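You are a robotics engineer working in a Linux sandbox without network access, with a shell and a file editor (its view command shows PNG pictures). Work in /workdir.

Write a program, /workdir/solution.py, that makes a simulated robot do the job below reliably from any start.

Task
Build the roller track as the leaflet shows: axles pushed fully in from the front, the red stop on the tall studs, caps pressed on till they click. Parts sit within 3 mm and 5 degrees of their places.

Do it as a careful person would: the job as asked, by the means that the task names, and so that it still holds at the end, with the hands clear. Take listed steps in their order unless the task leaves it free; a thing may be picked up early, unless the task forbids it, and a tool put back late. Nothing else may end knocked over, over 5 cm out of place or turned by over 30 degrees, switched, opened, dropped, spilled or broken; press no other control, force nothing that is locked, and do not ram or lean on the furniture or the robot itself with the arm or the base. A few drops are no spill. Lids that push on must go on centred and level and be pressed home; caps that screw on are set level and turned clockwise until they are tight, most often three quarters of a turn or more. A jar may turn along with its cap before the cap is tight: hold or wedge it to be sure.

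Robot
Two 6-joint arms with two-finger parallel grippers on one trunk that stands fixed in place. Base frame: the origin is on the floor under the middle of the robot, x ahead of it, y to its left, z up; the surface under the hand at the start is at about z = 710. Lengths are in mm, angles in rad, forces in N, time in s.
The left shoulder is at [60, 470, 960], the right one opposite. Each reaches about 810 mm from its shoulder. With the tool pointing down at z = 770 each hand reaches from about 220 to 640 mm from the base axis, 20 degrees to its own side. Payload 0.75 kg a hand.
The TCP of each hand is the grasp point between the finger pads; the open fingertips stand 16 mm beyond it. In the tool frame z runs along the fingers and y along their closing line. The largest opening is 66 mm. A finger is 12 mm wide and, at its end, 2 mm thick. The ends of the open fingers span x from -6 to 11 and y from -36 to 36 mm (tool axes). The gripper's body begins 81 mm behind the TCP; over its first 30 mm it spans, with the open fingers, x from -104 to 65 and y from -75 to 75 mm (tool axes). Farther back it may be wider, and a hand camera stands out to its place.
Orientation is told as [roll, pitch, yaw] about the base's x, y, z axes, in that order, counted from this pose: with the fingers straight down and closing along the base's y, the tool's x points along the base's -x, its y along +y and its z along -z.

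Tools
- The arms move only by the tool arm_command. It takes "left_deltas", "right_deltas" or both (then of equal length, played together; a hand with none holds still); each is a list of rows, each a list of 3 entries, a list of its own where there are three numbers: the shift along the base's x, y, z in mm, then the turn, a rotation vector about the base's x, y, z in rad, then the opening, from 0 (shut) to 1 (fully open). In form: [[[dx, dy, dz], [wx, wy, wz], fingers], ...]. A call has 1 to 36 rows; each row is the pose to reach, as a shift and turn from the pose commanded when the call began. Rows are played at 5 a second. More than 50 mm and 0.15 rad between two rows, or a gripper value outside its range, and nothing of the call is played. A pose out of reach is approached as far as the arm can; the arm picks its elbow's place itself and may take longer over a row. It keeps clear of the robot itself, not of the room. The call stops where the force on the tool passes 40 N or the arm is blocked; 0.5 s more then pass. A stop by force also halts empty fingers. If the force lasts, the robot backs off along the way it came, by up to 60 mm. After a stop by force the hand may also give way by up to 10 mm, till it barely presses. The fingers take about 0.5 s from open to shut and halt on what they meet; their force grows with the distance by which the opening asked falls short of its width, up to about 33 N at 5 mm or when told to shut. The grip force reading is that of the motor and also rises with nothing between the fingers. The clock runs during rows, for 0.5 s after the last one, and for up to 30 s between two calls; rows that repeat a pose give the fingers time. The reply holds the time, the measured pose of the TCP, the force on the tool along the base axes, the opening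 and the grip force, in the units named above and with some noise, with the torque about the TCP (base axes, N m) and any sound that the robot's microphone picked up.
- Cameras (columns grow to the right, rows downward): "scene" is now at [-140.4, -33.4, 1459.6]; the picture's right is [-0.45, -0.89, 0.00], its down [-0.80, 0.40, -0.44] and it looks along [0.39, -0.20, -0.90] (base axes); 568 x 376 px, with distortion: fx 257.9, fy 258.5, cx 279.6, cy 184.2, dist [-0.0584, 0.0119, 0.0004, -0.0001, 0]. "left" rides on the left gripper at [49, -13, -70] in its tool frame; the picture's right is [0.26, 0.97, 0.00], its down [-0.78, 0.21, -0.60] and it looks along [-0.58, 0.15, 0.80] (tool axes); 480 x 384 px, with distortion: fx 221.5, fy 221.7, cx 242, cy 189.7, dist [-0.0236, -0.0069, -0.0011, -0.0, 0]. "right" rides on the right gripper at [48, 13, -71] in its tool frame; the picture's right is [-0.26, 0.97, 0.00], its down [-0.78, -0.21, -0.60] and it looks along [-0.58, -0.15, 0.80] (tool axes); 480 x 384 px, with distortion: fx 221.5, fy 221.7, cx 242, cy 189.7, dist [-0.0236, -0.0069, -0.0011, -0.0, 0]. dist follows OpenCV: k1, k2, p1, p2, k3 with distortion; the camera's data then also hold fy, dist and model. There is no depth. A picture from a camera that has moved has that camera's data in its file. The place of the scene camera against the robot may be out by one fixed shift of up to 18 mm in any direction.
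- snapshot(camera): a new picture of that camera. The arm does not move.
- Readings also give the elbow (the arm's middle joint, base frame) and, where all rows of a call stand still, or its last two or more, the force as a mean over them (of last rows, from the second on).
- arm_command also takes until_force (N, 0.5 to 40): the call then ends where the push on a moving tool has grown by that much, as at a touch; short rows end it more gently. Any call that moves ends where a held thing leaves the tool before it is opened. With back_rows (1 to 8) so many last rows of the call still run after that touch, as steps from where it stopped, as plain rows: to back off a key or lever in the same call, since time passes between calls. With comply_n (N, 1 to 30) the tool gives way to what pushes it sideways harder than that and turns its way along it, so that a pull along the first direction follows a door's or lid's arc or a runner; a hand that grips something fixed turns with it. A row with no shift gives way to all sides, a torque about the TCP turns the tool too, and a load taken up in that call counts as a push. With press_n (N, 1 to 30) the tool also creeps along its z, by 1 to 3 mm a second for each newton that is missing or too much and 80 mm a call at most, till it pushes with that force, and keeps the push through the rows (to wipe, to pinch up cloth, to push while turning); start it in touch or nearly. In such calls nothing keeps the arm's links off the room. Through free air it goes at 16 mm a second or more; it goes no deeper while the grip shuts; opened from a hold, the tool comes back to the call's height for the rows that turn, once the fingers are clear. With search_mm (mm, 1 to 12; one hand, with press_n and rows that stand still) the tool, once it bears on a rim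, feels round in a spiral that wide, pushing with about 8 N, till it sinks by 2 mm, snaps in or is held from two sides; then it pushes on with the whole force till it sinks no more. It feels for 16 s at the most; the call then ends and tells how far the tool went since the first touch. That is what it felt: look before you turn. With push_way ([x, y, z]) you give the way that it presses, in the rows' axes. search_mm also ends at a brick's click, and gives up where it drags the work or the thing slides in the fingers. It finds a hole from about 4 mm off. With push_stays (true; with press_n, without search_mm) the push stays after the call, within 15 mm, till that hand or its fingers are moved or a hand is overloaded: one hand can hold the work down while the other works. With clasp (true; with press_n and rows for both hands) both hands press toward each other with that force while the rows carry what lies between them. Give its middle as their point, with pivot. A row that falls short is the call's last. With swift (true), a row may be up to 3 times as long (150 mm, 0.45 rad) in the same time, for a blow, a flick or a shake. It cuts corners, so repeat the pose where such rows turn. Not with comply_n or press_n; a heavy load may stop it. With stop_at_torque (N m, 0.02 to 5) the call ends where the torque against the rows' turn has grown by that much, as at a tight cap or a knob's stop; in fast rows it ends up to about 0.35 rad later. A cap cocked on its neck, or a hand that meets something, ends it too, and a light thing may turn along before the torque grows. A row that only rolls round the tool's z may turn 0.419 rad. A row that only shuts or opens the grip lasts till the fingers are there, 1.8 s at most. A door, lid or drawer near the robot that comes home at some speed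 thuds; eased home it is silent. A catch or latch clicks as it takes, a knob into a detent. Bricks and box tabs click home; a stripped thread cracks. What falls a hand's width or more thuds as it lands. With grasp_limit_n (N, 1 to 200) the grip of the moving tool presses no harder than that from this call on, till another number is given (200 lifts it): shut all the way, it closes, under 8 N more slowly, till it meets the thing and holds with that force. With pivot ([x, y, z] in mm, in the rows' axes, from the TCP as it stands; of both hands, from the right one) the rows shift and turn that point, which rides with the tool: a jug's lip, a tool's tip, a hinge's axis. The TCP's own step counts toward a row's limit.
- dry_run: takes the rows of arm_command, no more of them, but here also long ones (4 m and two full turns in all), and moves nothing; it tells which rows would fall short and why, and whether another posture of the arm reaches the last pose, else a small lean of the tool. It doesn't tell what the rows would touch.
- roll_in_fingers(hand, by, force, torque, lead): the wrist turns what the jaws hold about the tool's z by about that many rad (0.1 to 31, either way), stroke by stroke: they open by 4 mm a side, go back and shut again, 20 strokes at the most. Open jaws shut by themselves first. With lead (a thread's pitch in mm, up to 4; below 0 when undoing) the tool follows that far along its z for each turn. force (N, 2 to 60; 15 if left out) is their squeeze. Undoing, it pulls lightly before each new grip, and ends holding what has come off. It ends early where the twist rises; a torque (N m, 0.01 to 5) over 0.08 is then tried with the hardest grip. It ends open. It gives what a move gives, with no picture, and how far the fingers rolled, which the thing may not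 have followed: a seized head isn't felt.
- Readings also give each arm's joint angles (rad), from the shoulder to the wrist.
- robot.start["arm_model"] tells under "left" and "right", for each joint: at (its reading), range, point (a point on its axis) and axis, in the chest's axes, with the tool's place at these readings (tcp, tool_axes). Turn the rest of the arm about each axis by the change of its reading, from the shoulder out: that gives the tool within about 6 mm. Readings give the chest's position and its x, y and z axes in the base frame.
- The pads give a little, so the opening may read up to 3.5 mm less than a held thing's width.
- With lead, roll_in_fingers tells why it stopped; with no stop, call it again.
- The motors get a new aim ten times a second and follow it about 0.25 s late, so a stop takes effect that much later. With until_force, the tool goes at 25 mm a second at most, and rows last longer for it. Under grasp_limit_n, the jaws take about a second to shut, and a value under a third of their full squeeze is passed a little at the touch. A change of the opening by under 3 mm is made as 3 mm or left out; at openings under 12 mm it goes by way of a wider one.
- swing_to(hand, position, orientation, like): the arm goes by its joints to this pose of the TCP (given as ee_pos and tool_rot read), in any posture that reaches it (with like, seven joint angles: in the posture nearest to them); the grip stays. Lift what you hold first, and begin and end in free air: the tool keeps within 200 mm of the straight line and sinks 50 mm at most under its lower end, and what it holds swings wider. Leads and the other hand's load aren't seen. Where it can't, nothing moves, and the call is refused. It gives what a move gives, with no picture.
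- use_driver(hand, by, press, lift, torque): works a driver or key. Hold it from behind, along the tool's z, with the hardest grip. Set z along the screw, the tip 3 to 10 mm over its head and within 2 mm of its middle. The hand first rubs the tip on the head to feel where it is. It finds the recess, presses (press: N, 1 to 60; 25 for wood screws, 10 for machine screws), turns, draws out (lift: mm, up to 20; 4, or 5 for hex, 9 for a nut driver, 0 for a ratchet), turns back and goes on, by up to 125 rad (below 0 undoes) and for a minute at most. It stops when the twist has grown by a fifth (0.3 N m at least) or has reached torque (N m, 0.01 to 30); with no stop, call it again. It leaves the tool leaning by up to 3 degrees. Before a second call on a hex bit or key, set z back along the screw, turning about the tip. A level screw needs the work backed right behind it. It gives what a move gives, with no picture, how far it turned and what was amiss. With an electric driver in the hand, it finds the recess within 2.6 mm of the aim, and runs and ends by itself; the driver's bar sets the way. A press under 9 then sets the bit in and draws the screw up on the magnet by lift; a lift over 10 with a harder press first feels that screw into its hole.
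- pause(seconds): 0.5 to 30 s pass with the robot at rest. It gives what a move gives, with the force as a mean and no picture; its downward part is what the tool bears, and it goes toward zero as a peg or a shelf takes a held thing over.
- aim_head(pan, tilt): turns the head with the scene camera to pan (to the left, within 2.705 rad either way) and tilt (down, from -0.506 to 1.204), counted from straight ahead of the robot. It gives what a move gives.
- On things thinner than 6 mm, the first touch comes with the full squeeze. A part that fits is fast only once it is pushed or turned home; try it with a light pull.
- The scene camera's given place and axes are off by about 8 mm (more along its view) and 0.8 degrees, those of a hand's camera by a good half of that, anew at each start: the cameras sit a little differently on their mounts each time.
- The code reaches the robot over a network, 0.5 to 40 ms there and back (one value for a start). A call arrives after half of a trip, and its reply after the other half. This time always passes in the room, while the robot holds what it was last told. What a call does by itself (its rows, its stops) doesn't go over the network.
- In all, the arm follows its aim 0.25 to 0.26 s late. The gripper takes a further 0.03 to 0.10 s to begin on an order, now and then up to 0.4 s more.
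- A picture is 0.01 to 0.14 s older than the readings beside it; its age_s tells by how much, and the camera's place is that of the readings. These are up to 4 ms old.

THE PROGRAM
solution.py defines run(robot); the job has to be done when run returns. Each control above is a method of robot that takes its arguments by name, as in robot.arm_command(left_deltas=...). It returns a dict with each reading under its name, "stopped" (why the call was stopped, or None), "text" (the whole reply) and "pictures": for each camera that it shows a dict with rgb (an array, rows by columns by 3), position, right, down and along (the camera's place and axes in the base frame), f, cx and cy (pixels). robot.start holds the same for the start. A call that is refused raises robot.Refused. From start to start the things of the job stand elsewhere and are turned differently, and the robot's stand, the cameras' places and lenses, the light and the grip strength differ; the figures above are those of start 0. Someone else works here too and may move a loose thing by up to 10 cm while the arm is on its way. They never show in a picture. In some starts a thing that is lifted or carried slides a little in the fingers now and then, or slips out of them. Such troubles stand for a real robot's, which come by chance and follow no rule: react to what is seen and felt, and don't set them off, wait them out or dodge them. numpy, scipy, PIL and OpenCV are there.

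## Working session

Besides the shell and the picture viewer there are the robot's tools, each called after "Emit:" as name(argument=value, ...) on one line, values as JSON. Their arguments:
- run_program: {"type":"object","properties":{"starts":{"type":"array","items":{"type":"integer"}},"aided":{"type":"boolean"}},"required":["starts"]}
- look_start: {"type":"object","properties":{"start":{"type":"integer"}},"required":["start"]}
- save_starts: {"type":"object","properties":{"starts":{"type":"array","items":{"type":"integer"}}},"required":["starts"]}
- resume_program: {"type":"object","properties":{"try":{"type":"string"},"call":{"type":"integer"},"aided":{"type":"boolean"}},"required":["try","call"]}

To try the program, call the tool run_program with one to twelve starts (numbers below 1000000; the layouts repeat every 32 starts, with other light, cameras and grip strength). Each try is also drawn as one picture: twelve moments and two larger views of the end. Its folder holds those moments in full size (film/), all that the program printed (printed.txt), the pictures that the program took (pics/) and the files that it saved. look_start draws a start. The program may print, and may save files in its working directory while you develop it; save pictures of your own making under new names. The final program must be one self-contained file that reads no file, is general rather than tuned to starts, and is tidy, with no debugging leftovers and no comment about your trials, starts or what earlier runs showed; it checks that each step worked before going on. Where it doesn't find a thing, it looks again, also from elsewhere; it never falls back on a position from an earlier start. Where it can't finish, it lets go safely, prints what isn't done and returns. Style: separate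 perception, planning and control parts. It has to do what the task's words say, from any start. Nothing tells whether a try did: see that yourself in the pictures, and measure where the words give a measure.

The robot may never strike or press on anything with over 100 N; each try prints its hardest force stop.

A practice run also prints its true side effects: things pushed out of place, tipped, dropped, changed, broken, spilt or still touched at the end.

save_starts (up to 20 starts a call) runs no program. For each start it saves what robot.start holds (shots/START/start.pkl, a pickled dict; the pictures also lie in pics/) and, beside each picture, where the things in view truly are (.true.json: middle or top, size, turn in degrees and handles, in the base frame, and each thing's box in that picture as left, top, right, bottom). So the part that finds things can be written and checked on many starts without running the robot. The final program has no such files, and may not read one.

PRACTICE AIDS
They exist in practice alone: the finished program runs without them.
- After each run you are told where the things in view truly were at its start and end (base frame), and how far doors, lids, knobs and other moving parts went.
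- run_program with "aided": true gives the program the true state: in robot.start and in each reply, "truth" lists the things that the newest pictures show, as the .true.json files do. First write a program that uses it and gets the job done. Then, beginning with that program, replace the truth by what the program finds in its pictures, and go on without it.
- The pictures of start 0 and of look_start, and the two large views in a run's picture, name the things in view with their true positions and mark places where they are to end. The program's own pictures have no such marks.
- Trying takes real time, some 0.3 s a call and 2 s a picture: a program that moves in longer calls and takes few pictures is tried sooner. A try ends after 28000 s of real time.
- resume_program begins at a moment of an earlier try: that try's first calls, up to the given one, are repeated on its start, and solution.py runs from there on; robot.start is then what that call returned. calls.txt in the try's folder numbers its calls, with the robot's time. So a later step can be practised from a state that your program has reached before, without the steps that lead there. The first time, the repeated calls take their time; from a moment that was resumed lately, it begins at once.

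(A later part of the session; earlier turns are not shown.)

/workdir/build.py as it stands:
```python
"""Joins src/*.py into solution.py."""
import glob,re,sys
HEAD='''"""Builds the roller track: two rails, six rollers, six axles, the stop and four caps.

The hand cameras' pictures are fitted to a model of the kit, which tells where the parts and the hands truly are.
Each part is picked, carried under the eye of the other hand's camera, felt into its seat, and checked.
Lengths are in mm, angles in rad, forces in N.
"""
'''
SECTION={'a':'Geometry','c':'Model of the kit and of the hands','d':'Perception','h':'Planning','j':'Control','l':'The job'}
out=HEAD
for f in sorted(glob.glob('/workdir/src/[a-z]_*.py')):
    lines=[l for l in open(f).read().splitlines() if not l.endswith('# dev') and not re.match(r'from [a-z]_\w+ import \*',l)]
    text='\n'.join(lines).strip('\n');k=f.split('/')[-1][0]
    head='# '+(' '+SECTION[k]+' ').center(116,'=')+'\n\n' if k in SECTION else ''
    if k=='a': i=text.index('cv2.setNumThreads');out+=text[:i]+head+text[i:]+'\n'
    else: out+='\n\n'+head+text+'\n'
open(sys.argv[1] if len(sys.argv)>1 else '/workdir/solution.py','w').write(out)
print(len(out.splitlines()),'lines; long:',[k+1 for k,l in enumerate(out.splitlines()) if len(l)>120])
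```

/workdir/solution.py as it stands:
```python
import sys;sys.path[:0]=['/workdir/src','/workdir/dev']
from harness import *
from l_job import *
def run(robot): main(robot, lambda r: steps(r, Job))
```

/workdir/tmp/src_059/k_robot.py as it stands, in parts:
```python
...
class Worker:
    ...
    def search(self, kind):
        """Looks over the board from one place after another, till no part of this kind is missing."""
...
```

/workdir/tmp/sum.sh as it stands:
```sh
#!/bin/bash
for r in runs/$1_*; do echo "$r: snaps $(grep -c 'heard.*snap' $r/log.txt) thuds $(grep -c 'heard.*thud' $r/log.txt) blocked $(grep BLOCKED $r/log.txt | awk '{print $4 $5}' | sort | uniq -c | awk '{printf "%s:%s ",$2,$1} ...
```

Emit:
run_program(starts=[420,422,423,427,431,437,443,451,457,461,467,446])

```text
start 420: the program ran to its end; ended at 1359 s after 1129 calls; force stops 0; side effects: none; picture: runs/059_start420/film.png
truly, at the start (base frame, mm): blue side rail middle [309.0, -255.0, 743.0], turned -90.0 degrees; blue side rail middle [357.0, -255.0, 743.0], turned -90.0 degrees; orange roller middle [339.0, 61.0, 737.0], turned -90.0 degrees; headed axle middle [354.0, -469.0, 734.0], turned -90.0 degrees; orange roller middle [339.0, 3.0, 737.0], turned -90.0 degrees; headed axle middle [354.0, -519.0, 734.0], turned -90.0 degrees; orange roller middle [339.0, -55.0, 737.0], turned -90.0 degrees; headed axle middle [354.0, -569.0, 734.0], turned -90.0 degrees; orange roller middle [451.0, 61.0, 737.0], turned -90.0 degrees; headed axle middle [506.0, -469.0, 734.0], turned -90.0 degrees; orange roller middle [451.0, 3.0, 737.0], turned -90.0 degrees; headed axle middle [506.0, -519.0, 734.0], turned -90.0 degrees; orange roller middle [451.0,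 -55.0, 737.0], turned -90.0 degrees; headed axle middle [506.0, -569.0, 734.0], turned -90.0 degrees; red end stop middle [564.0, -268.0, 733.0], turned 100.0 degrees; yellow stud cap middle [549.0, 65.0, 730.0], turned -90.0 degrees
truly, at the end (base frame, mm): blue side rail middle [517.0, -254.0, 755.0], turned -90.0 degrees; blue side rail middle [421.0, -255.0, 755.0], turned -90.0 degrees; orange roller middle [470.0, -276.0, 763.0], turned -90.0 degrees; headed axle middle [464.0, -191.0, 764.0], turned -90.0 degrees; orange roller middle [470.0, -318.0, 763.0], turned -90.0 degrees; headed axle middle [464.0, -233.0, 764.0], turned -90.0 degrees; orange roller middle [470.0, -359.0, 763.0], turned -90.0 degrees; headed axle middle [464.0, -149.0, 764.0], turned -90.0 degrees; orange roller middle [470.0, -150.0, 763.0], turned -90.0 degrees; headed axle middle [464.0, -360.0, 764.0], turned -89.0 degrees; orange roller middle [470.0, -191.0, 763.0], turned -90.0 degrees; headed axle middle [464.0, -318.0, 764.0], turned -90.0 degrees; orange roller middle [470.0, -233.0, 763.0], turned -90.0 degrees; headed axle middle [464.0, -276.0, 764.0], turned -90.0 degrees; red end stop middle [468.0, -398.0, 787.0], turned 0.0 degrees; yellow stud cap middle [421.0, -112.0, 785.0], turned 175.0 degrees

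start 422: the program ran to its end; ended at 1482 s after 1177 calls; force stops 0; side effects: none; picture: runs/059_start422/film.png
truly, at the start (base frame, mm): blue side rail middle [284.0, -132.0, 743.0], turned 89.0 degrees; blue side rail middle [357.0, -105.0, 743.0], turned -90.0 degrees; orange roller middle [339.0, 211.0, 737.0], turned -90.0 degrees; headed axle middle [354.0, -319.0, 734.0], turned -90.0 degrees; orange roller middle [339.0, 153.0, 737.0], turned -90.0 degrees; headed axle middle [354.0, -369.0, 734.0], turned -90.0 degrees; orange roller middle [339.0, 95.0, 737.0], turned -90.0 degrees; headed axle middle [354.0, -419.0, 734.0], turned -90.0 degrees; orange roller middle [451.0, 211.0, 737.0], turned -90.0 degrees; headed axle middle [506.0, -319.0, 734.0], turned -90.0 degrees; orange roller middle [451.0, 153.0, 737.0], turned -90.0 degrees; headed axle middle [506.0, -369.0, 734.0], turned -90.0 degrees; orange roller middle [451.0, 95.0, 737.0], turned -90.0 degrees; headed axle middle [506.0, -419.0, 734.0], turned -90.0 degrees; red end stop middle [572.0, -105.0, 733.0], turned -90.0 degrees; yellow stud cap middle [549.0, 215.0, 730.0], turned -90.0 degrees
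truly, at the end (base frame, mm): blue side rail middle [421.0, -104.0, 755.0], turned 90.0 degrees; blue side rail middle [517.0, -105.0, 755.0], turned -90.0 degrees; orange roller middle [470.0, -126.0, 763.0], turned -90.0 degrees; headed axle middle [464.0, -84.0, 764.0], turned -90.0 degrees; orange roller middle [470.0, -42.0, 763.0], turned -90.0 degrees; headed axle middle [465.0, 0.0, 764.0], turned -90.0 degrees; orange roller middle [470.0, -210.0, 763.0], turned -91.0 degrees; headed axle middle [464.0, -42.0, 764.0], turned -90.0 degrees; orange roller middle [470.0, -168.0, 763.0], turned -91.0 degrees; headed axle middle [464.0, -125.0, 764.0], turned -90.0 degrees; orange roller middle [470.0, -84.0, 763.0], turned -90.0 degrees; headed axle middle [464.0, -210.0, 764.0], turned -91.0 degrees; orange roller middle [470.0, 0.0, 763.0], turned -90.0 degrees; headed axle middle [464.0, -168.0, 764.0], turned -91.0 degrees; red end stop middle [468.0, -248.0, 787.0], turned 180.0 degrees; yellow stud cap middle [516.0, -248.0, 807.0], turned -158.0 degrees

start 423: the program ran to its end; ended at 1440 s after 1123 calls; force stops 0; side effects: none; picture: runs/059_start423/film.png
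truly, at the start (base frame, mm): blue side rail middle [308.0, -205.0, 743.0], turned -90.0 degrees; blue side rail middle [356.0, -205.0, 743.0], turned -90.0 degrees; orange roller middle [339.0, 111.0, 737.0], turned -90.0 degrees; headed axle middle [354.0, -420.0, 734.0], turned -90.0 degrees; orange roller middle [339.0, 53.0, 737.0], turned -90.0 degrees; headed axle middle [354.0, -470.0, 734.0], turned -90.0 degrees; orange roller middle [338.0, -5.0, 737.0], turned -90.0 degrees; headed axle middle [354.0, -520.0, 734.0], turned -90.0 degrees; orange roller middle [451.0, 111.0, 737.0], turned -90.0 degrees; headed axle middle [506.0, -420.0, 734.0], turned -90.0 degrees; orange roller middle [451.0, 53.0, 737.0], turned -90.0 degrees; headed axle middle [506.0, -470.0, 734.0], turned -90.0 degrees; orange roller middle [450.0, -5.0, 737.0], turned -90.0 degrees; headed axle middle [506.0, -520.0, 734.0], turned -90.0 degrees; red end stop middle [571.0, -205.0, 733.0], turned -90.0 degrees; yellow stud cap middle [533.0, 131.0, 730.0], turned 26.0 degrees
truly, at the end (base frame, mm): blue side rail middle [517.0, -204.0, 755.0], turned -90.0 degrees; blue side rail middle [421.0, -206.0, 755.0], turned -90.0 degrees; orange roller middle [470.0, -226.0, 763.0], turned -90.0 degrees; headed axle middle [464.0, -184.0, 764.0], turned -90.0 degrees; orange roller middle [470.0, -268.0, 763.0], turned -90.0 degrees; headed axle middle [464.0, -100.0, 764.0], turned -90.0 degrees; orange roller middle [470.0, -310.0, 763.0], turned -90.0 degrees; headed axle middle [464.0, -142.0, 764.0], turned -90.0 degrees; orange roller middle [469.0, -100.0, 763.0], turned -90.0 degrees; headed axle middle [464.0, -226.0, 764.0], turned -90.0 degrees; orange roller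 middle [470.0, -142.0, 763.0], turned -90.0 degrees; headed axle middle [465.0, -268.0, 764.0], turned -90.0 degrees; orange roller middle [470.0, -184.0, 763.0], turned -90.0 degrees; headed axle middle [465.0, -310.0, 764.0], turned -90.0 degrees; red end stop middle [469.0, -348.0, 787.0], turned 180.0 degrees; yellow stud cap middle [517.0, -348.0, 807.0], turned -59.0 degrees

start 427: the program ran to its end; ended at 1496 s after 1208 calls; force stops 0; side effects: none; picture: runs/059_start427/film.png
truly, at the start (base frame, mm): blue side rail middle [309.0, -105.0, 743.0], turned -90.0 degrees; blue side rail middle [357.0, -105.0, 743.0], turned -90.0 degrees; orange roller middle [339.0, 211.0, 737.0], turned -90.0 degrees; headed axle middle [354.0, -319.0, 734.0], turned -90.0 degrees; orange roller middle [339.0, 153.0, 737.0], turned -90.0 degrees; headed axle middle [354.0, -369.0, 734.0], turned -90.0 degrees; orange roller middle [339.0, 95.0, 737.0], turned -90.0 degrees; headed axle middle [354.0, -419.0, 734.0], turned -90.0 degrees; orange roller middle [451.0, 211.0, 737.0], turned -90.0 degrees; headed axle middle [506.0, -319.0, 734.0], turned -90.0 degrees; orange roller middle [451.0, 153.0, 737.0], turned -90.0 degrees; headed axle middle [506.0, -369.0, 734.0], turned -90.0 degrees; orange roller middle [451.0, 95.0, 737.0], turned -90.0 degrees; headed axle middle [506.0, -419.0, 734.0], turned -90.0 degrees; red end stop middle [572.0, -105.0, 733.0], turned -90.0 degrees; yellow stud cap middle [549.0, 215.0, 730.0], turned -90.0 degrees
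truly, at the end (base frame, mm): blue side rail middle [421.0, -104.0, 755.0], turned -90.0 degrees; blue side rail middle [517.0, -104.0, 755.0], turned -90.0 degrees; orange roller middle [470.0, -125.0, 763.0], turned -90.0 degrees; headed axle middle [465.0, -83.0, 764.0], turned -90.0 degrees; orange roller middle [470.0, -41.0, 763.0], turned -90.0 degrees; headed axle middle [465.0, -41.0, 764.0], turned -90.0 degrees; orange roller middle [470.0, -210.0, 763.0], turned -90.0 degrees; headed axle middle [465.0, 1.0, 764.0], turned -90.0 degrees; orange roller middle [470.0, -83.0, 763.0], turned -90.0 degrees; headed axle middle [465.0, -125.0, 764.0], turned -90.0 degrees; orange roller middle [470.0, -167.0, 763.0], turned -91.0 degrees; headed axle middle [465.0, -167.0, 764.0], turned -90.0 degrees; orange roller middle [470.0, 1.0, 763.0], turned -90.0 degrees; headed axle middle [464.0, -210.0, 764.0], turned -90.0 degrees; red end stop middle [468.0, -249.0, 787.0], turned -180.0 degrees; yellow stud cap middle [517.0, -248.0, 807.0], turned 179.0 degrees

start 431: the program ran to its end; ended at 1451 s after 1172 calls; force stops 0; side effects: none; picture: runs/059_start431/film.png
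truly, at the start (base frame, mm): blue side rail middle [308.0, -205.0, 743.0], turned -90.0 degrees; blue side rail middle [356.0, -205.0, 743.0], turned -90.0 degrees; orange roller middle [339.0, 111.0, 737.0], turned -90.0 degrees; headed axle middle [354.0, -420.0, 734.0], turned -90.0 degrees; orange roller middle [339.0, 53.0, 737.0], turned -90.0 degrees; headed axle middle [354.0, -470.0, 734.0], turned -90.0 degrees; orange roller middle [338.0, -5.0, 737.0], turned -90.0 degrees; headed axle middle [354.0, -520.0, 734.0], turned -90.0 degrees; orange roller middle [451.0, 111.0, 737.0], turned -90.0 degrees; headed axle middle [506.0, -420.0, 734.0], turned -90.0 degrees; orange roller middle [451.0, 53.0, 737.0], turned -90.0 degrees; headed axle middle [506.0, -470.0, 734.0], turned -90.0 degrees; orange roller middle [450.0, -5.0, 737.0], turned -90.0 degrees; headed axle middle [506.0, -520.0, 734.0], turned -90.0 degrees; red end stop middle [571.0, -205.0, 733.0], turned -90.0 degrees; yellow stud cap middle [532.0, 120.0, 730.0], turned -167.0 degrees
truly, at the end (base frame, mm): blue side rail middle [517.0, -205.0, 755.0], turned -90.0 degrees; blue side rail middle [421.0, -205.0, 755.0], turned -90.0 degrees; orange roller middle [470.0, -142.0, 763.0], turned -90.0 degrees; headed axle middle [465.0, -142.0, 764.0], turned -90.0 degrees; orange roller middle [470.0, -268.0, 763.0], turned -90.0 degrees; headed axle middle [465.0, -100.0, 764.0], turned -90.0 degrees; orange roller middle [470.0, -310.0, 763.0], turned -90.0 degrees; headed axle middle [465.0, -184.0, 764.0], turned -90.0 degrees; orange roller middle [470.0, -100.0, 763.0], turned -90.0 degrees; headed axle middle [465.0, -268.0, 764.0], turned -90.0 degrees; orange roller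 middle [470.0, -184.0, 763.0], turned -90.0 degrees; headed axle middle [465.0, -310.0, 764.0], turned -90.0 degrees; orange roller middle [470.0, -226.0, 763.0], turned -90.0 degrees; headed axle middle [465.0, -226.0, 764.0], turned -90.0 degrees; red end stop middle [469.0, -348.0, 787.0], turned 180.0 degrees; yellow stud cap middle [517.0, -348.0, 807.0], turned 128.0 degrees

start 437: the program ran to its end; ended at 1592 s after 1231 calls; force stops 0; side effects: none; picture: runs/059_start437/film.png
truly, at the start (base frame, mm): blue side rail middle [358.0, -155.0, 743.0], turned -90.0 degrees; blue side rail middle [320.0, 58.0, 743.0], turned -92.0 degrees; orange roller middle [389.0, 161.0, 737.0], turned -90.0 degrees; headed axle middle [404.0, -370.0, 734.0], turned -90.0 degrees; orange roller middle [389.0, 103.0, 737.0], turned -90.0 degrees; headed axle middle [404.0, -420.0, 734.0], turned -90.0 degrees; orange roller middle [389.0, 45.0, 737.0], turned -90.0 degrees; headed axle middle [404.0, -470.0, 734.0], turned -90.0 degrees; orange roller middle [501.0, 161.0, 737.0], turned -90.0 degrees; headed axle middle [556.0, -370.0, 734.0], turned -90.0 degrees; orange roller middle [501.0, 103.0, 737.0], turned -90.0 degrees; headed axle middle [556.0, -420.0, 734.0], turned -90.0 degrees; orange roller middle [501.0, 45.0, 737.0], turned -90.0 degrees; headed axle middle [556.0, -470.0, 734.0], turned -90.0 degrees; red end stop middle [621.0, -155.0, 733.0], turned -90.0 degrees; yellow stud cap middle [599.0, 165.0, 730.0], turned -90.0 degrees
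truly, at the end (base frame, mm): blue side rail middle [567.0, -155.0, 755.0], turned -90.0 degrees; blue side rail middle [471.0, -154.0, 755.0], turned -90.0 degrees; orange roller middle [520.0, -218.0, 763.0], turned -90.0 degrees; headed axle middle [515.0, -50.0, 764.0], turned -91.0 degrees; orange roller middle [520.0, -134.0, 763.0], turned -90.0 degrees; headed axle middle [515.0, -176.0, 764.0], turned -91.0 degrees; orange roller middle [520.0, -260.0, 763.0], turned -90.0 degrees; headed axle middle [515.0, -260.0, 764.0], turned -91.0 degrees; orange roller middle [520.0, -176.0, 763.0], turned -90.0 degrees; headed axle middle [515.0, -92.0, 764.0], turned -90.0 degrees; orange roller middle [520.0, -92.0, 763.0], turned -90.0 degrees; headed axle middle [515.0, -134.0, 764.0], turned -90.0 degrees; orange roller middle [520.0, -50.0, 763.0], turned -90.0 degrees; headed axle middle [515.0, -218.0, 764.0], turned -90.0 degrees; red end stop middle [518.0, -298.0, 787.0], turned 180.0 degrees; yellow stud cap middle [567.0, -298.0, 807.0], turned -167.0 degrees

start 443: the program ran to its end; ended at 1752 s after 1313 calls; force stops 0; side effects: none; picture: runs/059_start443/film.png
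truly, at the start (base frame, mm): blue side rail middle [258.0, -155.0, 743.0], turned -90.0 degrees; blue side rail middle [306.0, -155.0, 743.0], turned -90.0 degrees; orange roller middle [289.0, 161.0, 737.0], turned -90.0 degrees; headed axle middle [304.0, -370.0, 734.0], turned -90.0 degrees; orange roller middle [289.0, 103.0, 737.0], turned -90.0 degrees; headed axle middle [304.0, -420.0, 734.0], turned -90.0 degrees; orange roller middle [289.0, 45.0, 737.0], turned -90.0 degrees; headed axle middle [304.0, -470.0, 734.0], turned -90.0 degrees; orange roller middle [401.0, 161.0, 737.0], turned -90.0 degrees; headed axle middle [456.0, -370.0, 734.0], turned -90.0 degrees; orange roller middle [401.0, 103.0, 737.0], turned -90.0 degrees; headed axle middle [456.0, -420.0, 734.0], turned -90.0 degrees; orange roller middle [401.0, 45.0, 737.0], turned -90.0 degrees; headed axle middle [456.0, -470.0, 734.0], turned -90.0 degrees; red end stop middle [521.0, -155.0, 733.0], turned -90.0 degrees; yellow stud cap middle [499.0, 165.0, 730.0], turned -90.0 degrees
truly, at the end (base frame, mm): blue side rail middle [371.0, -155.0, 755.0], turned -90.0 degrees; blue side rail middle [467.0, -156.0, 755.0], turned -90.0 degrees; orange roller middle [420.0, -50.0, 763.0], turned -90.0 degrees; headed axle middle [415.0, -177.0, 764.0], turned -90.0 degrees; orange roller middle [420.0, -219.0, 763.0], turned -90.0 degrees; headed axle middle [415.0, -93.0, 764.0], turned -90.0 degrees; orange roller middle [420.0, -261.0, 763.0], turned -90.0 degrees; headed axle middle [415.0, -50.0, 764.0], turned -90.0 degrees; orange roller middle [420.0, -134.0, 763.0], turned -90.0 degrees; headed axle middle [415.0, -260.0, 764.0], turned -90.0 degrees; orange roller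 middle [420.0, -93.0, 763.0], turned -90.0 degrees; headed axle middle [415.0, -134.0, 764.0], turned -90.0 degrees; orange roller middle [420.0, -177.0, 763.0], turned -90.0 degrees; headed axle middle [415.0, -219.0, 764.0], turned -90.0 degrees; red end stop middle [419.0, -298.0, 787.0], turned 180.0 degrees; yellow stud cap middle [467.0, -298.0, 807.0], turned -147.0 degrees

start 451: the program ran to its end; ended at 1713 s after 1335 calls; force stops 0; side effects: none; picture: runs/059_start451/film.png
truly, at the start (base frame, mm): blue side rail middle [358.0, -205.0, 743.0], turned -90.0 degrees; blue side rail middle [406.0, -205.0, 743.0], turned -90.0 degrees; orange roller middle [389.0, 111.0, 737.0], turned -90.0 degrees; headed axle middle [404.0, -420.0, 734.0], turned -90.0 degrees; orange roller middle [389.0, 53.0, 737.0], turned -90.0 degrees; headed axle middle [404.0, -470.0, 734.0], turned -90.0 degrees; orange roller middle [388.0, -5.0, 737.0], turned -90.0 degrees; headed axle middle [404.0, -520.0, 734.0], turned -90.0 degrees; orange roller middle [501.0, 111.0, 737.0], turned -90.0 degrees; headed axle middle [556.0, -420.0, 734.0], turned -90.0 degrees; orange roller middle [501.0, 53.0, 737.0], turned -90.0 degrees; headed axle middle [556.0, -470.0, 734.0], turned -90.0 degrees; orange roller middle [500.0, -5.0, 737.0], turned -90.0 degrees; headed axle middle [556.0, -520.0, 734.0], turned -90.0 degrees; red end stop middle [621.0, -205.0, 733.0], turned -90.0 degrees; yellow stud cap middle [599.0, 115.0, 730.0], turned -90.0 degrees
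truly, at the end (base frame, mm): blue side rail middle [567.0, -205.0, 755.0], turned -90.0 degrees; blue side rail middle [471.0, -205.0, 755.0], turned -90.0 degrees; orange roller middle [520.0, -226.0, 763.0], turned -90.0 degrees; headed axle middle [515.0, -100.0, 764.0], turned -90.0 degrees; orange roller middle [520.0, -268.0, 763.0], turned -90.0 degrees; headed axle middle [514.0, -268.0, 764.0], turned -90.0 degrees; orange roller middle [520.0, -310.0, 763.0], turned -91.0 degrees; headed axle middle [514.0, -310.0, 764.0], turned -91.0 degrees; orange roller middle [520.0, -184.0, 763.0], turned -90.0 degrees; headed axle middle [515.0, -142.0, 764.0], turned -90.0 degrees; orange roller middle [520.0, -142.0, 763.0], turned -90.0 degrees; headed axle middle [515.0, -184.0, 764.0], turned -90.0 degrees; orange roller middle [520.0, -100.0, 763.0], turned -90.0 degrees; headed axle middle [515.0, -226.0, 764.0], turned -90.0 degrees; red end stop middle [518.0, -349.0, 787.0], turned 180.0 degrees; yellow stud cap middle [471.0, -348.0, 807.0], turned -135.0 degrees

start 457: the program ran to its end; ended at 1606 s after 1217 calls; force stops 0; side effects: none; picture: runs/059_start457/film.png
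truly, at the start (base frame, mm): blue side rail middle [358.0, -155.0, 743.0], turned -90.0 degrees; blue side rail middle [406.0, -155.0, 743.0], turned -90.0 degrees; orange roller middle [389.0, 161.0, 737.0], turned -90.0 degrees; headed axle middle [404.0, -370.0, 734.0], turned -90.0 degrees; orange roller middle [389.0, 103.0, 737.0], turned -90.0 degrees; headed axle middle [404.0, -420.0, 734.0], turned -90.0 degrees; orange roller middle [389.0, 45.0, 737.0], turned -90.0 degrees; headed axle middle [404.0, -470.0, 734.0], turned -90.0 degrees; orange roller middle [501.0, 161.0, 737.0], turned -90.0 degrees; headed axle middle [556.0, -370.0, 734.0], turned -90.0 degrees; orange roller middle [501.0, 103.0, 737.0], turned -90.0 degrees; headed axle middle [556.0, -420.0, 734.0], turned -90.0 degrees; orange roller middle [501.0, 45.0, 737.0], turned -90.0 degrees; headed axle middle [556.0, -470.0, 734.0], turned -90.0 degrees; red end stop middle [621.0, -155.0, 733.0], turned -90.0 degrees; yellow stud cap middle [599.0, 165.0, 730.0], turned -90.0 degrees
truly, at the end (base frame, mm): blue side rail middle [471.0, -154.0, 755.0], turned -90.0 degrees; blue side rail middle [567.0, -155.0, 755.0], turned -90.0 degrees; orange roller middle [520.0, -218.0, 763.0], turned -90.0 degrees; headed axle middle [515.0, -49.0, 764.0], turned -90.0 degrees; orange roller middle [520.0, -134.0, 763.0], turned -91.0 degrees; headed axle middle [515.0, -134.0, 764.0], turned -91.0 degrees; orange roller middle [520.0, -260.0, 763.0], turned -90.0 degrees; headed axle middle [514.0, -259.0, 764.0], turned -90.0 degrees; orange roller middle [520.0, -176.0, 763.0], turned -90.0 degrees; headed axle middle [515.0, -91.0, 764.0], turned -90.0 degrees; orange roller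 middle [520.0, -91.0, 763.0], turned -90.0 degrees; headed axle middle [515.0, -176.0, 764.0], turned -90.0 degrees; orange roller middle [520.0, -49.0, 763.0], turned -90.0 degrees; headed axle middle [514.0, -218.0, 764.0], turned -90.0 degrees; red end stop middle [519.0, -298.0, 787.0], turned -180.0 degrees; yellow stud cap middle [567.0, -298.0, 807.0], turned -157.0 degrees

start 461: the program ran to its end; ended at 1581 s after 1316 calls; force stops 0; side effects: none; picture: runs/059_start461/film.png
truly, at the start (base frame, mm): blue side rail middle [358.0, -205.0, 743.0], turned -90.0 degrees; blue side rail middle [406.0, -205.0, 743.0], turned -90.0 degrees; orange roller middle [389.0, 111.0, 737.0], turned -90.0 degrees; headed axle middle [404.0, -420.0, 734.0], turned -90.0 degrees; orange roller middle [389.0, 53.0, 737.0], turned -90.0 degrees; headed axle middle [404.0, -470.0, 734.0], turned -90.0 degrees; orange roller middle [388.0, -5.0, 737.0], turned -90.0 degrees; headed axle middle [404.0, -520.0, 734.0], turned -90.0 degrees; orange roller middle [501.0, 111.0, 737.0], turned -90.0 degrees; headed axle middle [556.0, -420.0, 734.0], turned -90.0 degrees; orange roller middle [501.0, 53.0, 737.0], turned -90.0 degrees; headed axle middle [556.0, -470.0, 734.0], turned -90.0 degrees; orange roller middle [500.0, -5.0, 737.0], turned -90.0 degrees; headed axle middle [556.0, -520.0, 734.0], turned -90.0 degrees; red end stop middle [621.0, -205.0, 733.0], turned -90.0 degrees; yellow stud cap middle [599.0, 115.0, 730.0], turned -90.0 degrees
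truly, at the end (base frame, mm): blue side rail middle [567.0, -205.0, 755.0], turned -90.0 degrees; blue side rail middle [471.0, -204.0, 755.0], turned -90.0 degrees; orange roller middle [520.0, -183.0, 763.0], turned -90.0 degrees; headed axle middle [514.0, -310.0, 764.0], turned -90.0 degrees; orange roller middle [520.0, -268.0, 763.0], turned -90.0 degrees; headed axle middle [514.0, -268.0, 764.0], turned -90.0 degrees; orange roller middle [520.0, -310.0, 763.0], turned -90.0 degrees; headed axle middle [514.0, -225.0, 764.0], turned -90.0 degrees; orange roller middle [520.0, -141.0, 763.0], turned -90.0 degrees; headed axle middle [514.0, -184.0, 764.0], turned -90.0 degrees; orange roller middle [520.0, -99.0, 763.0], turned -90.0 degrees; headed axle middle [514.0, -141.0, 764.0], turned -90.0 degrees; orange roller middle [520.0, -225.0, 763.0], turned -90.0 degrees; headed axle middle [515.0, -99.0, 764.0], turned -90.0 degrees; red end stop middle [518.0, -348.0, 787.0], turned -180.0 degrees; yellow stud cap middle [567.0, -62.0, 785.0], turned -83.0 degrees

start 467: the program ran to its end; ended at 1568 s after 1242 calls; force stops 0; side effects: none; picture: runs/059_start467/film.png
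truly, at the start (base frame, mm): blue side rail middle [359.0, -105.0, 743.0], turned -90.0 degrees; blue side rail middle [317.0, -22.0, 743.0], turned 91.0 degrees; orange roller middle [389.0, 211.0, 737.0], turned -90.0 degrees; headed axle middle [404.0, -319.0, 734.0], turned -90.0 degrees; orange roller middle [389.0, 153.0, 737.0], turned -90.0 degrees; headed axle middle [404.0, -369.0, 734.0], turned -90.0 degrees; orange roller middle [389.0, 95.0, 737.0], turned -90.0 degrees; headed axle middle [404.0, -419.0, 734.0], turned -90.0 degrees; orange roller middle [501.0, 211.0, 737.0], turned -90.0 degrees; headed axle middle [556.0, -319.0, 734.0], turned -90.0 degrees; orange roller middle [501.0, 153.0, 737.0], turned -90.0 degrees; headed axle middle [556.0, -369.0, 734.0], turned -90.0 degrees; orange roller middle [501.0, 95.0, 737.0], turned -90.0 degrees; headed axle middle [556.0, -419.0, 734.0], turned -90.0 degrees; red end stop middle [622.0, -105.0, 733.0], turned -90.0 degrees; yellow stud cap middle [581.0, 230.0, 730.0], turned 175.0 degrees
truly, at the end (base frame, mm): blue side rail middle [471.0, -104.0, 755.0], turned -90.0 degrees; blue side rail middle [567.0, -105.0, 755.0], turned 90.0 degrees; orange roller middle [520.0, -84.0, 763.0], turned -90.0 degrees; headed axle middle [514.0, -41.0, 764.0], turned -90.0 degrees; orange roller middle [520.0, -41.0, 763.0], turned -90.0 degrees; headed axle middle [514.0, -84.0, 764.0], turned -90.0 degrees; orange roller middle [520.0, -210.0, 763.0], turned -90.0 degrees; headed axle middle [514.0, 0.0, 764.0], turned -90.0 degrees; orange roller middle [520.0, -168.0, 763.0], turned -90.0 degrees; headed axle middle [514.0, -126.0, 764.0], turned -90.0 degrees; orange roller middle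 [520.0, -126.0, 763.0], turned -90.0 degrees; headed axle middle [514.0, -168.0, 764.0], turned -90.0 degrees; orange roller middle [520.0, 0.0, 763.0], turned -90.0 degrees; headed axle middle [514.0, -210.0, 764.0], turned -90.0 degrees; red end stop middle [518.0, -248.0, 787.0], turned 180.0 degrees; yellow stud cap middle [566.0, -248.0, 807.0], turned 80.0 degrees

start 446: the program ran to its end; ended at 1488 s after 1204 calls; force stops 0; side effects: none; picture: runs/059_start446/film.png
truly, at the start (base frame, mm): blue side rail middle [308.0, -155.0, 743.0], turned -90.0 degrees; blue side rail middle [356.0, -155.0, 743.0], turned -90.0 degrees; orange roller middle [339.0, 161.0, 737.0], turned -90.0 degrees; headed axle middle [354.0, -370.0, 734.0], turned -90.0 degrees; orange roller middle [339.0, 103.0, 737.0], turned -90.0 degrees; headed axle middle [354.0, -420.0, 734.0], turned -90.0 degrees; orange roller middle [339.0, 45.0, 737.0], turned -90.0 degrees; headed axle middle [354.0, -470.0, 734.0], turned -90.0 degrees; orange roller middle [451.0, 161.0, 737.0], turned -90.0 degrees; headed axle middle [506.0, -370.0, 734.0], turned -90.0 degrees; orange roller middle [451.0, 103.0, 737.0], turned -90.0 degrees; headed axle middle [506.0, -420.0, 734.0], turned -90.0 degrees; orange roller middle [451.0, 45.0, 737.0], turned -90.0 degrees; headed axle middle [506.0, -470.0, 734.0], turned -90.0 degrees; red end stop middle [571.0, -155.0, 733.0], turned -90.0 degrees; yellow stud cap middle [549.0, 165.0, 730.0], turned -90.0 degrees
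truly, at the end (base frame, mm): blue side rail middle [517.0, -154.0, 755.0], turned -90.0 degrees; blue side rail middle [421.0, -154.0, 755.0], turned -90.0 degrees; orange roller middle [470.0, -175.0, 763.0], turned -90.0 degrees; headed axle middle [465.0, -133.0, 764.0], turned -90.0 degrees; orange roller middle [470.0, -217.0, 763.0], turned -90.0 degrees; headed axle middle [465.0, -91.0, 764.0], turned -90.0 degrees; orange roller middle [470.0, -259.0, 763.0], turned -90.0 degrees; headed axle middle [465.0, -49.0, 764.0], turned -90.0 degrees; orange roller middle [470.0, -133.0, 763.0], turned -90.0 degrees; headed axle middle [465.0, -175.0, 764.0], turned -90.0 degrees; orange roller middle [470.0, -91.0, 763.0], turned -90.0 degrees; headed axle middle [465.0, -217.0, 764.0], turned -90.0 degrees; orange roller middle [470.0, -49.0, 763.0], turned -90.0 degrees; headed axle middle [465.0, -259.0, 764.0], turned -90.0 degrees; red end stop middle [468.0, -298.0, 787.0], turned 180.0 degrees; yellow stud cap middle [517.0, -298.0, 807.0], turned -176.0 degrees
```

```bash
cd /workdir; bash tmp/sum.sh 059; grep -c "choose" runs/059_*/log.txt | tr '\n' ' '
```

```text
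runs/059_start420: snaps 4 thuds 0 blocked axle104:2 cap6.2:2  final 0.4 -2.5 0.1 -0.0 -1.0 -1.1 
runs/059_start422: snaps 4 thuds 0 blocked rail74.2:1  final 0.2 0.0 0.0 -0.0 0.0 -1.6 
runs/059_start423: snaps 4 thuds 0 blocked axle104:2  final 0.0 -0.2 0.1 0.0 0.1 0.2 
runs/059_start427: snaps 4 thuds 0 blocked cap6.2:1 rail74.2:1  final 0.6 0.1 0.2 -0.3 -0.1 0.1 
runs/059_start431: snaps 4 thuds 0 blocked axle104:4  final -0.3 -0.2 -0.0 -0.1 -0.1 -0.1 
runs/059_start437: snaps 4 thuds 0 blocked cap6.2:1  final -2.4 -2.6 0.0 0.3 0.5 -0.3 
runs/059_start443: snaps 4 thuds 0 blocked axle104:4 cap6.2:1  final 1.0 0.5 0.7 0.5 0.3 0.4 
 532  680.6 TROUBLE 0 the axle would not go in
1113 1510.6 TROUBLE 0 the cap is no longer where it was
runs/059_start446: snaps 4 thuds 0 blocked axle104:1 cap6.2:1  final -0.8 0.2 -3.3 0.1 0.1 0.2 
runs/059_start451: snaps 4 thuds 0 blocked axle104:4  final -0.6 -3.6 -0.0 0.2 0.2 -0.2 
 870 1108.6 TROUBLE 0 the axle would not go in
1063 1336.4 TROUBLE 0 the cap is no longer where it was
runs/059_start457: snaps 4 thuds 0 blocked cap6.2:1  final -3.6 -0.2 0.3 0.2 0.2 -1.6 
1157 1515.4 TROUBLE 0 the cap is no longer where it was
runs/059_start461: snaps 4 thuds 0 blocked axle104:1 cap6.2:2  final -0.0 -0.4 -0.3 -0.4 -0.2 -0.0 
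1076 1277.9 TROUBLE 0 the cap did not click
1294 1555.0 TROUBLE 0 the cap did not click
runs/059_start467: snaps 4 thuds 0 blocked axle104:1 roller28.3:2  final 0.5 0.1 -3.3 0.3 -2.6 0.4 
runs/059_start420/log.txt:0 runs/059_start422/log.txt:0 runs/059_start423/log.txt:2 runs/059_start427/log.txt:1 runs/059_start431/log.txt:1 runs/059_start437/log.txt:0 runs/059_start443/log.txt:0 runs/059_start446/log.txt:3 runs/059_start451/log.txt:0 runs/059_start457/log.txt:0 runs/059_start461/log.txt:0 runs/059_start467/log.txt:1 
```

```bash
cd /workdir && grep -v "seek\| look " runs/059_start461/log.txt | awk '($1>=1052 && $1<=1100)' | cut -c1-175 | head -70
```

```text
1052 1256.2 keys [-1.3 -0.6 -0.6]
1052 1256.2 keys [-0.2  0.  -0.9]
1054 1258.8   move r 3 miss [-2.  -0.7 -0.  -0.2  0.2  0.5] q [ 0.2 -4.3  7.4 -1.8  0.8 -7.3] F [6.8, 1.3, -2.2] w 24.8
1057 1260.2 keys [-0.4  0.5 -2.9]
1057 1260.2 placed cap 34/0.53 [-2.9  0.6]
1059 1263.2   move r 2 miss [-0.8 -0.7 -2.2 -0.   0.5  0.2] q [-2.1  5.  -2.5  5.   6.1 -9.1] F [7.6, 1.5, -2.5] w 0.0
1062 1264.4   move r 2 miss [-0.2  0.5  0.8  0.  -0.2  0.1] q [ 0.9 -3.3  3.8 -0.  -4.3 -0.7] F [1.8, 0.3, 1.5] w 0.0
1065 1265.6   move r 2 miss [-1.3  1.3 -0.6  0.2  0.3 -0. ] q [ 1.6  0.2  0.8  5.4  3.5 -0.8] F [-0.7, 0.0, 3.6] w 0.0
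1065 1265.6    bear [0. 0. 0.] [ 0.7 -0.  -3.6] -0.4 0
1066 1266.7    bear [ 0.  0. -6.] [ 2.4  0.9 -9.9] 0.0 0
1067 1267.8    bear [ -1.   -0.3 -12. ] [ -2.5  -1.3 -15.6] 0.2 0
1068 1268.9    bear [  0.1   0.2 -18. ] [ -0.9  -0.9 -22.9] 0.5 0
1069 1270.0    bear [  0.4   0.5 -24. ] [  0.3   0.1 -28.5] 0.3 0
1070 1271.2    bear [  0.3   0.5 -30. ] [ -0.7  -1.  -26.8] 0.5 0
1071 1272.3    bear [  0.6   0.9 -36. ] [ -4.4  -0.4 -31.1] 0.5 0
1072 1273.4    bear [  2.3   1.1 -39.9] [ -3.6   1.2 -35.9] 1.4 0
1073 1274.7   move r 3 miss [-1.2  2.4  1.4  0.  -0.  -0. ] q [ 5.3 -4.   1.8 -1.1  2.2  6. ] F [-0.7, 0.0, -2.4] w 0.0
1075 1277.9   move r 6 miss [-0.2 -0.3  0.1  0.3 -0.1 -0.4] q [-2.1 -1.9  2.1  4.1 -2.4  4.5] F [-1.3, -0.5, -3.6] w 66.1
1076 1277.9 review 205 0.66
1076 1277.9 TROUBLE 0 the cap did not click
1078 1286.7   move r 30 miss [ 2.4 -0.4  0.2 -0.  -0.4  0.1] q [-1.   3.1 -6.  -0.7 -3.3 -3.1] F [-6.0, 0.1, 0.7] w 0.0
1081 1288.0   move r 2 miss [-1.1 -0.4 -0.6 -0.2 -0.   0.1] q [ 0.8 -2.   5.4 -3.5 -2.9 -0.7] F [2.0, -0.7, 1.5] w 0.0
1084 1289.0   move r 1 miss [-0.7  1.5  1.1  0.2 -0.1  0.1] q [ 1.9 -4.1  4.   4.1 -2.  -3. ] F [-4.3, -0.5, 0.9] w 0.0
1084 1289.0    bear [0. 0. 0.] [ 4.3  0.6 -0.9] -2.1 0
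1085 1290.1    bear [ 0.  0. -6.] [ -4.7   0.3 -11.5] -1.0 0
1086 1291.2    bear [  1.9  -0.1 -12. ] [ -5.1  -0.7 -18.1] -1.7 0
1087 1292.4    bear [  3.9   0.2 -18. ] [  1.5   0.4 -20.4] -1.1 0
1088 1293.5    bear [  3.3   0.  -24. ] [  3.5  -0.3 -23.1] 0.2 0
1089 1294.6 TEXT arm_command heard: snap
1089 1294.6    bear [  1.9   0.2 -30. ] [  0.8  -2.  -23.6] 0.1 1
1090 1295.9   move r 3 miss [ 1.2 -0.6  0.7 -0.2  0.1 -0.6] q [ 0.3  2.3 -7.4 -6.8  4.7 16.1] F [-1.8, -0.2, -4.3] w 0.0
1091 1296.9 == checkpoint cap; resume call 1091 cpu 218
1091 1296.9 === step 18 cap [ -48.  -143.1]
1091 1296.9 fetch 11.6 left [ 80.3 273.    8.3] [-135.   120.     8.5]
1092 1312.5   move l 18 miss [-0.3  1.5 -0.4 -0.2  0.4  0.2] q [ -3.4  -1.8   4.2  14.9   0.8 -10.2] F [-6.0, 3.5, 2.0] w 65.8
1093 1312.5 target cap 27/0.89 [ 0.2 -0.8 -0.4]
1094 1313.6   move l 2 miss [-1.3 -0.2  0.5  0.1 -0.   0.2] q [  3.3  -4.    5.7 -14.6  -1.   18. ] F [-7.3, 6.3, 2.2] w 65.8
1095 1313.6 target cap 34/0.97 [ 0.8 -1.3 -0.7]
1097 1315.8   move l 3 miss [-1.3  0.7 -0.   0.   0.2  0.1] q [ 0.2 -4.2  7.3  0.3  0.6  2.9] F [-8.6, 4.9, 2.2] w 29.7
1098 1315.8 close 33/0.94 [-4.2  2.6  6.1]
1099 1316.8   move l 2 miss [-0.2 -0.5  0.1 -0.   0.3  0.2] q [ 0.8  1.7 -5.2 -0.9  6.5  6.7] F [-8.7, 6.0, 3.2] w 29.7
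1100 1316.8 close 36/0.94 [ 0.6 -0.1 -0.2]
```

```bash
cd /workdir && python3 - <<'EOF'
import glob,re,numpy as np
rows=[]
for f in sorted(glob.glob('runs/0[345]*/log.txt')):
    prev=None;out=[];miss=0
    for l in open(f):
        m=re.search(r'bear \[(.*?)\] \[(.*?)\] (\S+) (\d)',l)
        if m:
            a=list(map(float,m[1].split()));F=list(map(float,m[2].split()))
            if m[4]!='0' and prev is not None: out.append((-a[2],-prev))
            prev=F[2]
        miss+='did not click' in l
    if out: rows.append((np.median([o[1] for o in out]),max(o[1] for o in out),max(o[0] for o in out),miss,f[5:17]))
rows.sort(reverse=True)
print(len(rows),np.percentile([r[0] for r in rows],[0,10,50,90,100]))
for r in rows[:8]: print(r)
print([(r[4],r[3]) for r in rows if r[3]])
EOF
grep -v "seek\| look " runs/059_start451/log.txt | awk '($1>=825 && $1<=890)' | cut -c1-175 | head -48
```

```text
79 [ 6.2  13.21 16.85 22.19 23.8 ]
(np.float64(23.8), 24.9, 30.0, 0, '058_start426')
(np.float64(23.8), 23.8, 24.0, 0, '047_start322')
(np.float64(23.65), 24.4, 30.0, 0, '039_start227')
(np.float64(23.1), 24.0, 30.0, 0, '051_start385')
(np.float64(22.9), 25.3, 30.0, 0, '058_start433')
(np.float64(22.6), 23.7, 30.0, 0, '040_start258')
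(np.float64(22.5), 24.1, 30.0, 0, '040_start260')
(np.float64(22.35), 31.2, 37.0, 0, '058_start417')
[('059_start461', 2)]
 827 1065.5   move r 2 miss [ 0.3 -0.6 -0.6 -0.1  0.2  0.2] q [-2.3  2.6 -2.7  0.7  5.1 -4.8] F [-4.2, -3.2, 1.0] w 14.4
 829 1065.5 keys [-0.3 -0.5 -1.6 -0.3 -0.6 -1.3]
 830 1066.6   move r 1 miss [-0.7 -1.  -1.1 -0.2  0.4  0. ] q [-1.7  2.9 -1.3  0.5  6.6 -1.1] F [-3.8, -4.2, 1.2] w 14.4
 832 1066.6 keys [-0.2 -0.7 -1.1 -0.2 -0.7 -0.8]
 833 1074.7   move r 36 miss [-5.2  1.1 -2.4 -0.4  0.5  0.4] q [ 9.4  3.8  2.8 -0.1  4.2  4.5] F [-10.2, -3.9, 1.9] w 14.4
 835 1074.7 keys [-5.9  2.  -4.2 -5.9  1.5 -3.5]
 835 1074.7 BLOCKED axle 104 0 [10.2  3.8 -2. ]
 836 1076.0   move r 2 miss [ 1.4  1.7  1.2  0.2 -0.3  0.1] q [ 1.1 -0.3 -4.2 -0.9 -2.3 -1.4] F [3.8, 3.0, -3.1] w 14.4
 838 1076.0 keys [1.5 0.6 2.2 1.5 0.8 1.6]
 839 1077.1   move r 1 miss [ 0.4  0.  -0.1  0.  -0.1 -0.2] q [-0.  -0.1  1.  -0.2 -3.6  3. ] F [-4.1, -4.0, 0.1] w 14.4
 841 1077.1 keys [0.4 0.3 1.3 0.4 0.4 0.9]
 842 1085.2   move r 36 miss [-6.4  1.4 -2.3 -0.2  0.8  0.7] q [ 9.2  3.4  4.1  8.8  6.5 -8. ] F [-9.0, -2.6, 1.3] w 14.4
 844 1085.2 keys [-6.2  2.4 -2.6 -6.2  1.9 -2.5]
 844 1085.2 BLOCKED axle 104 1 [ 9.   2.5 -1.4]
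 845 1086.4   move r 2 miss [ 0.7 -0.  -0.3  0.1 -0.2  0. ] q [-0.9  0.4  0.8  1.3 -4.2 -3.4] F [4.4, 3.9, -3.7] w 14.4
 847 1086.4 keys [ 0.3 -0.1  0.3  0.3 -0.1  0.1]
 848 1087.6   move r 1 miss [ 0.3 -0.2 -1.4 -0.1 -0.   0.1] q [-0.1  4.  -1.7 -2.4 -1.2 -0.8] F [-3.5, -3.3, 0.8] w 14.4
 850 1087.6 keys [ 0.4  0.1 -1.2  0.4  0.  -1.3]
 851 1095.6   move r 36 miss [-6.2  1.8 -1.7 -0.2  0.8  0.1] q [9.5 2.5 3.6 8.7 6.3 2.3] F [-9.0, -4.1, 2.1] w 14.4
 853 1095.6 keys [-6.1  2.1 -4.7 -6.1  1.8 -3.3]
 853 1095.6 BLOCKED axle 104 2 [ 9.   4.  -2.2]
 854 1096.8   move r 2 miss [ 0.7  1.  -0.5 -0.   0.2 -0.1] q [-0.5  4.8 -7.4  0.7  5.3  2.8] F [4.0, 3.9, -3.6] w 14.4
 856 1096.8 keys [ 0.6  0.5 -0.5  0.6  0.7 -0.4]
 857 1097.9   move r 1 miss [ 0.1  0.5 -0.5 -0.  -0.2  0.1] q [ 2.   1.2 -0.4 -2.9 -3.5  1.1] F [-3.4, -2.4, 0.0] w 14.4
 859 1097.9 keys [ 0.2  0.7 -0.2  0.2  0.5 -0.4]
 860 1106.0   move r 36 miss [-5.8  1.4 -1.8 -0.2  1.   0.1] q [ 8.   3.4  1.6  8.3 10.2  2.2] F [-8.8, -4.5, 1.1] w 14.4
 862 1106.0 keys [-6.1  2.2 -4.  -6.1  2.  -2.9]
 862 1106.0 BLOCKED axle 104 3 [ 8.8  4.4 -1.2]
 864 1106.0 keys [-103.6    3.2   -4.1 -103.6    3.    -3. ]
 865 1107.6   move r 2 miss [-0.5  0.   0.2  0.   0.1 -0.3] q [ 0.5 -1.1  1.4  1.8  0.1  4.7] F [4.9, 4.2, -4.0] w 14.4
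 867 1107.6 keys [-1.2 -0.8 -0.6 -1.2 -0.5 -0.3]
 868 1108.6   move r 1 miss [-0.9  0.9  0.9  0.   0.3  0. ] q [ 1.3 -0.8 -2.7  2.3  7.1  1.2] F [4.3, 4.1, -3.2] w 14.4
 870 1108.6 keys [-1.1  0.4  0.  -1.1  0.4  0.5]
 870 1108.6 TROUBLE 0 the axle would not go in
 870 1108.6 approach 1.2
 871 1110.9   move r 6 miss [ 0.   0.9  1.5 -0.2 -0.  -0.2] q [  3.   -1.2  -5.3 -10.    6.7  15.7] F [-3.4, -4.1, 1.2] w 14.4
 872 1114.7   move l 11 miss [ 1.3 -0.4  3.7 -0.2 -0.3 -0.1] q [-1.1 -4.6 -2.9 -2.   2.3 -0.6] F [8.1, -5.7, -3.3] w 65.9
 874 1114.7 examined 84/0.89 [  0.3 146.   42.2] [-119.1   -2.7    5.1]
 875 1120.8   move l 20 miss [-0.5  0.1 -2.9  0.1  0.1  0.1] q [ 0.8  1.8  6.2 -1.  -4.8  2.3] F [-5.5, 8.0, -2.0] w 65.9
 877 1120.8 examined 57/0.89 [ -0.7 171.1 245.6] [-119.2   -2.6    6.5]
 877 1120.8 approach 1.0
 878 1123.2   move r 7 miss [-1.4  0.1 -0.4  0.   0.1 -0.1] q [ 2.1 -0.7  3.3  2.9 -2.   1.6] F [1.3, 0.9, 1.6] w 14.4
 879 1128.0   move l 14 miss [ 0.3 -0.1 -0.2  0.1 -0.  -0.2] q [-0.7  1.6 -3.2 -6.6  3.   3.1] F [1.0, -1.4, 1.9] w 65.9
 882 1129.4   move r 2 miss [-0.3 -0.9 -0.3 -0.2  0.3  0.1] q [-1.6  1.2 -1.7 -1.8  7.2  0.3] F [-2.9, -2.4, 1.6] w 14.4
 884 1129.4 keys [ 0.1 -0.8 -0.9  0.1 -0.8 -0.6]
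 885 1130.5   move r 1 miss [-0.4 -1.1 -1.1 -0.   0.2 -0.1] q [-2.2  1.7  2.4  4.4 -0.2 -3.3] F [-3.7, -3.3, 1.0] w 14.4
 887 1130.5 keys [-0.4 -1.2 -1.2 -0.4 -1.1 -1. ]
 888 1131.5   move r 1 miss [-1.  -0.5 -0.8 -0.   0.2 -0. ] q [-0.2  1.   2.1  3.7  0.4 -2.6] F [-3.2, -4.1, 1.2] w 14.4
```

```bash
cd /workdir && python3 build.py && cmp solution.py tmp/solution_059.py && wc -l solution.py && head -60 solution.py && grep -n "open(\|pickle\|np.load\|truth\|imwrite\|\.save(" solution.py
```

```text
2607 lines; long: []
2607 solution.py
"""Builds the roller track: two rails, six rollers, six axles, the stop and four caps.

The hand cameras' pictures are fitted to a model of the kit, which tells where the parts and the hands truly are.
Each part is picked, carried under the eye of the other hand's camera, felt into its seat, and checked.
Lengths are in mm, angles in rad, forces in N.
"""
from collections import namedtuple
from contextlib import suppress
from copy import copy
from functools import cache
from itertools import product, takewhile

import cv2
import numpy as np
from scipy.linalg import block_diag
from scipy.spatial import ConvexHull, cKDTree
from scipy.spatial.transform import Rotation

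# ===================================================== Geometry =====================================================

cv2.setNumThreads(1)
X, Y, Z = np.eye(3)
DEG = np.pi / 180


def norm(v):
    return float(np.linalg.norm(v))


def unit(v):
    return np.asarray(v, float) / norm(v)


def rot(w):
    """Rotation matrix of a rotation vector."""
    return cv2.Rodrigues(np.asarray(w, float))[0]


def rotvec(r):
    return Rotation.from_matrix(r).as_rotvec()


def basis(first, second):
    """The rotation whose x is along the first vector and whose y is as near as can be to the second."""
    third = unit(np.cross(first, second))
    return np.c_[unit(first), np.cross(third, unit(first)), third]


def pose(p=(0, 0, 0), r=None):
    t = np.eye(4)
    t[:3, 3] = p
    if r is not None:
        t[:3, :3] = r
    return t


def inv(t):
    return pose(-t[:3, 3] @ t[:3, :3], t[:3, :3].T)
```

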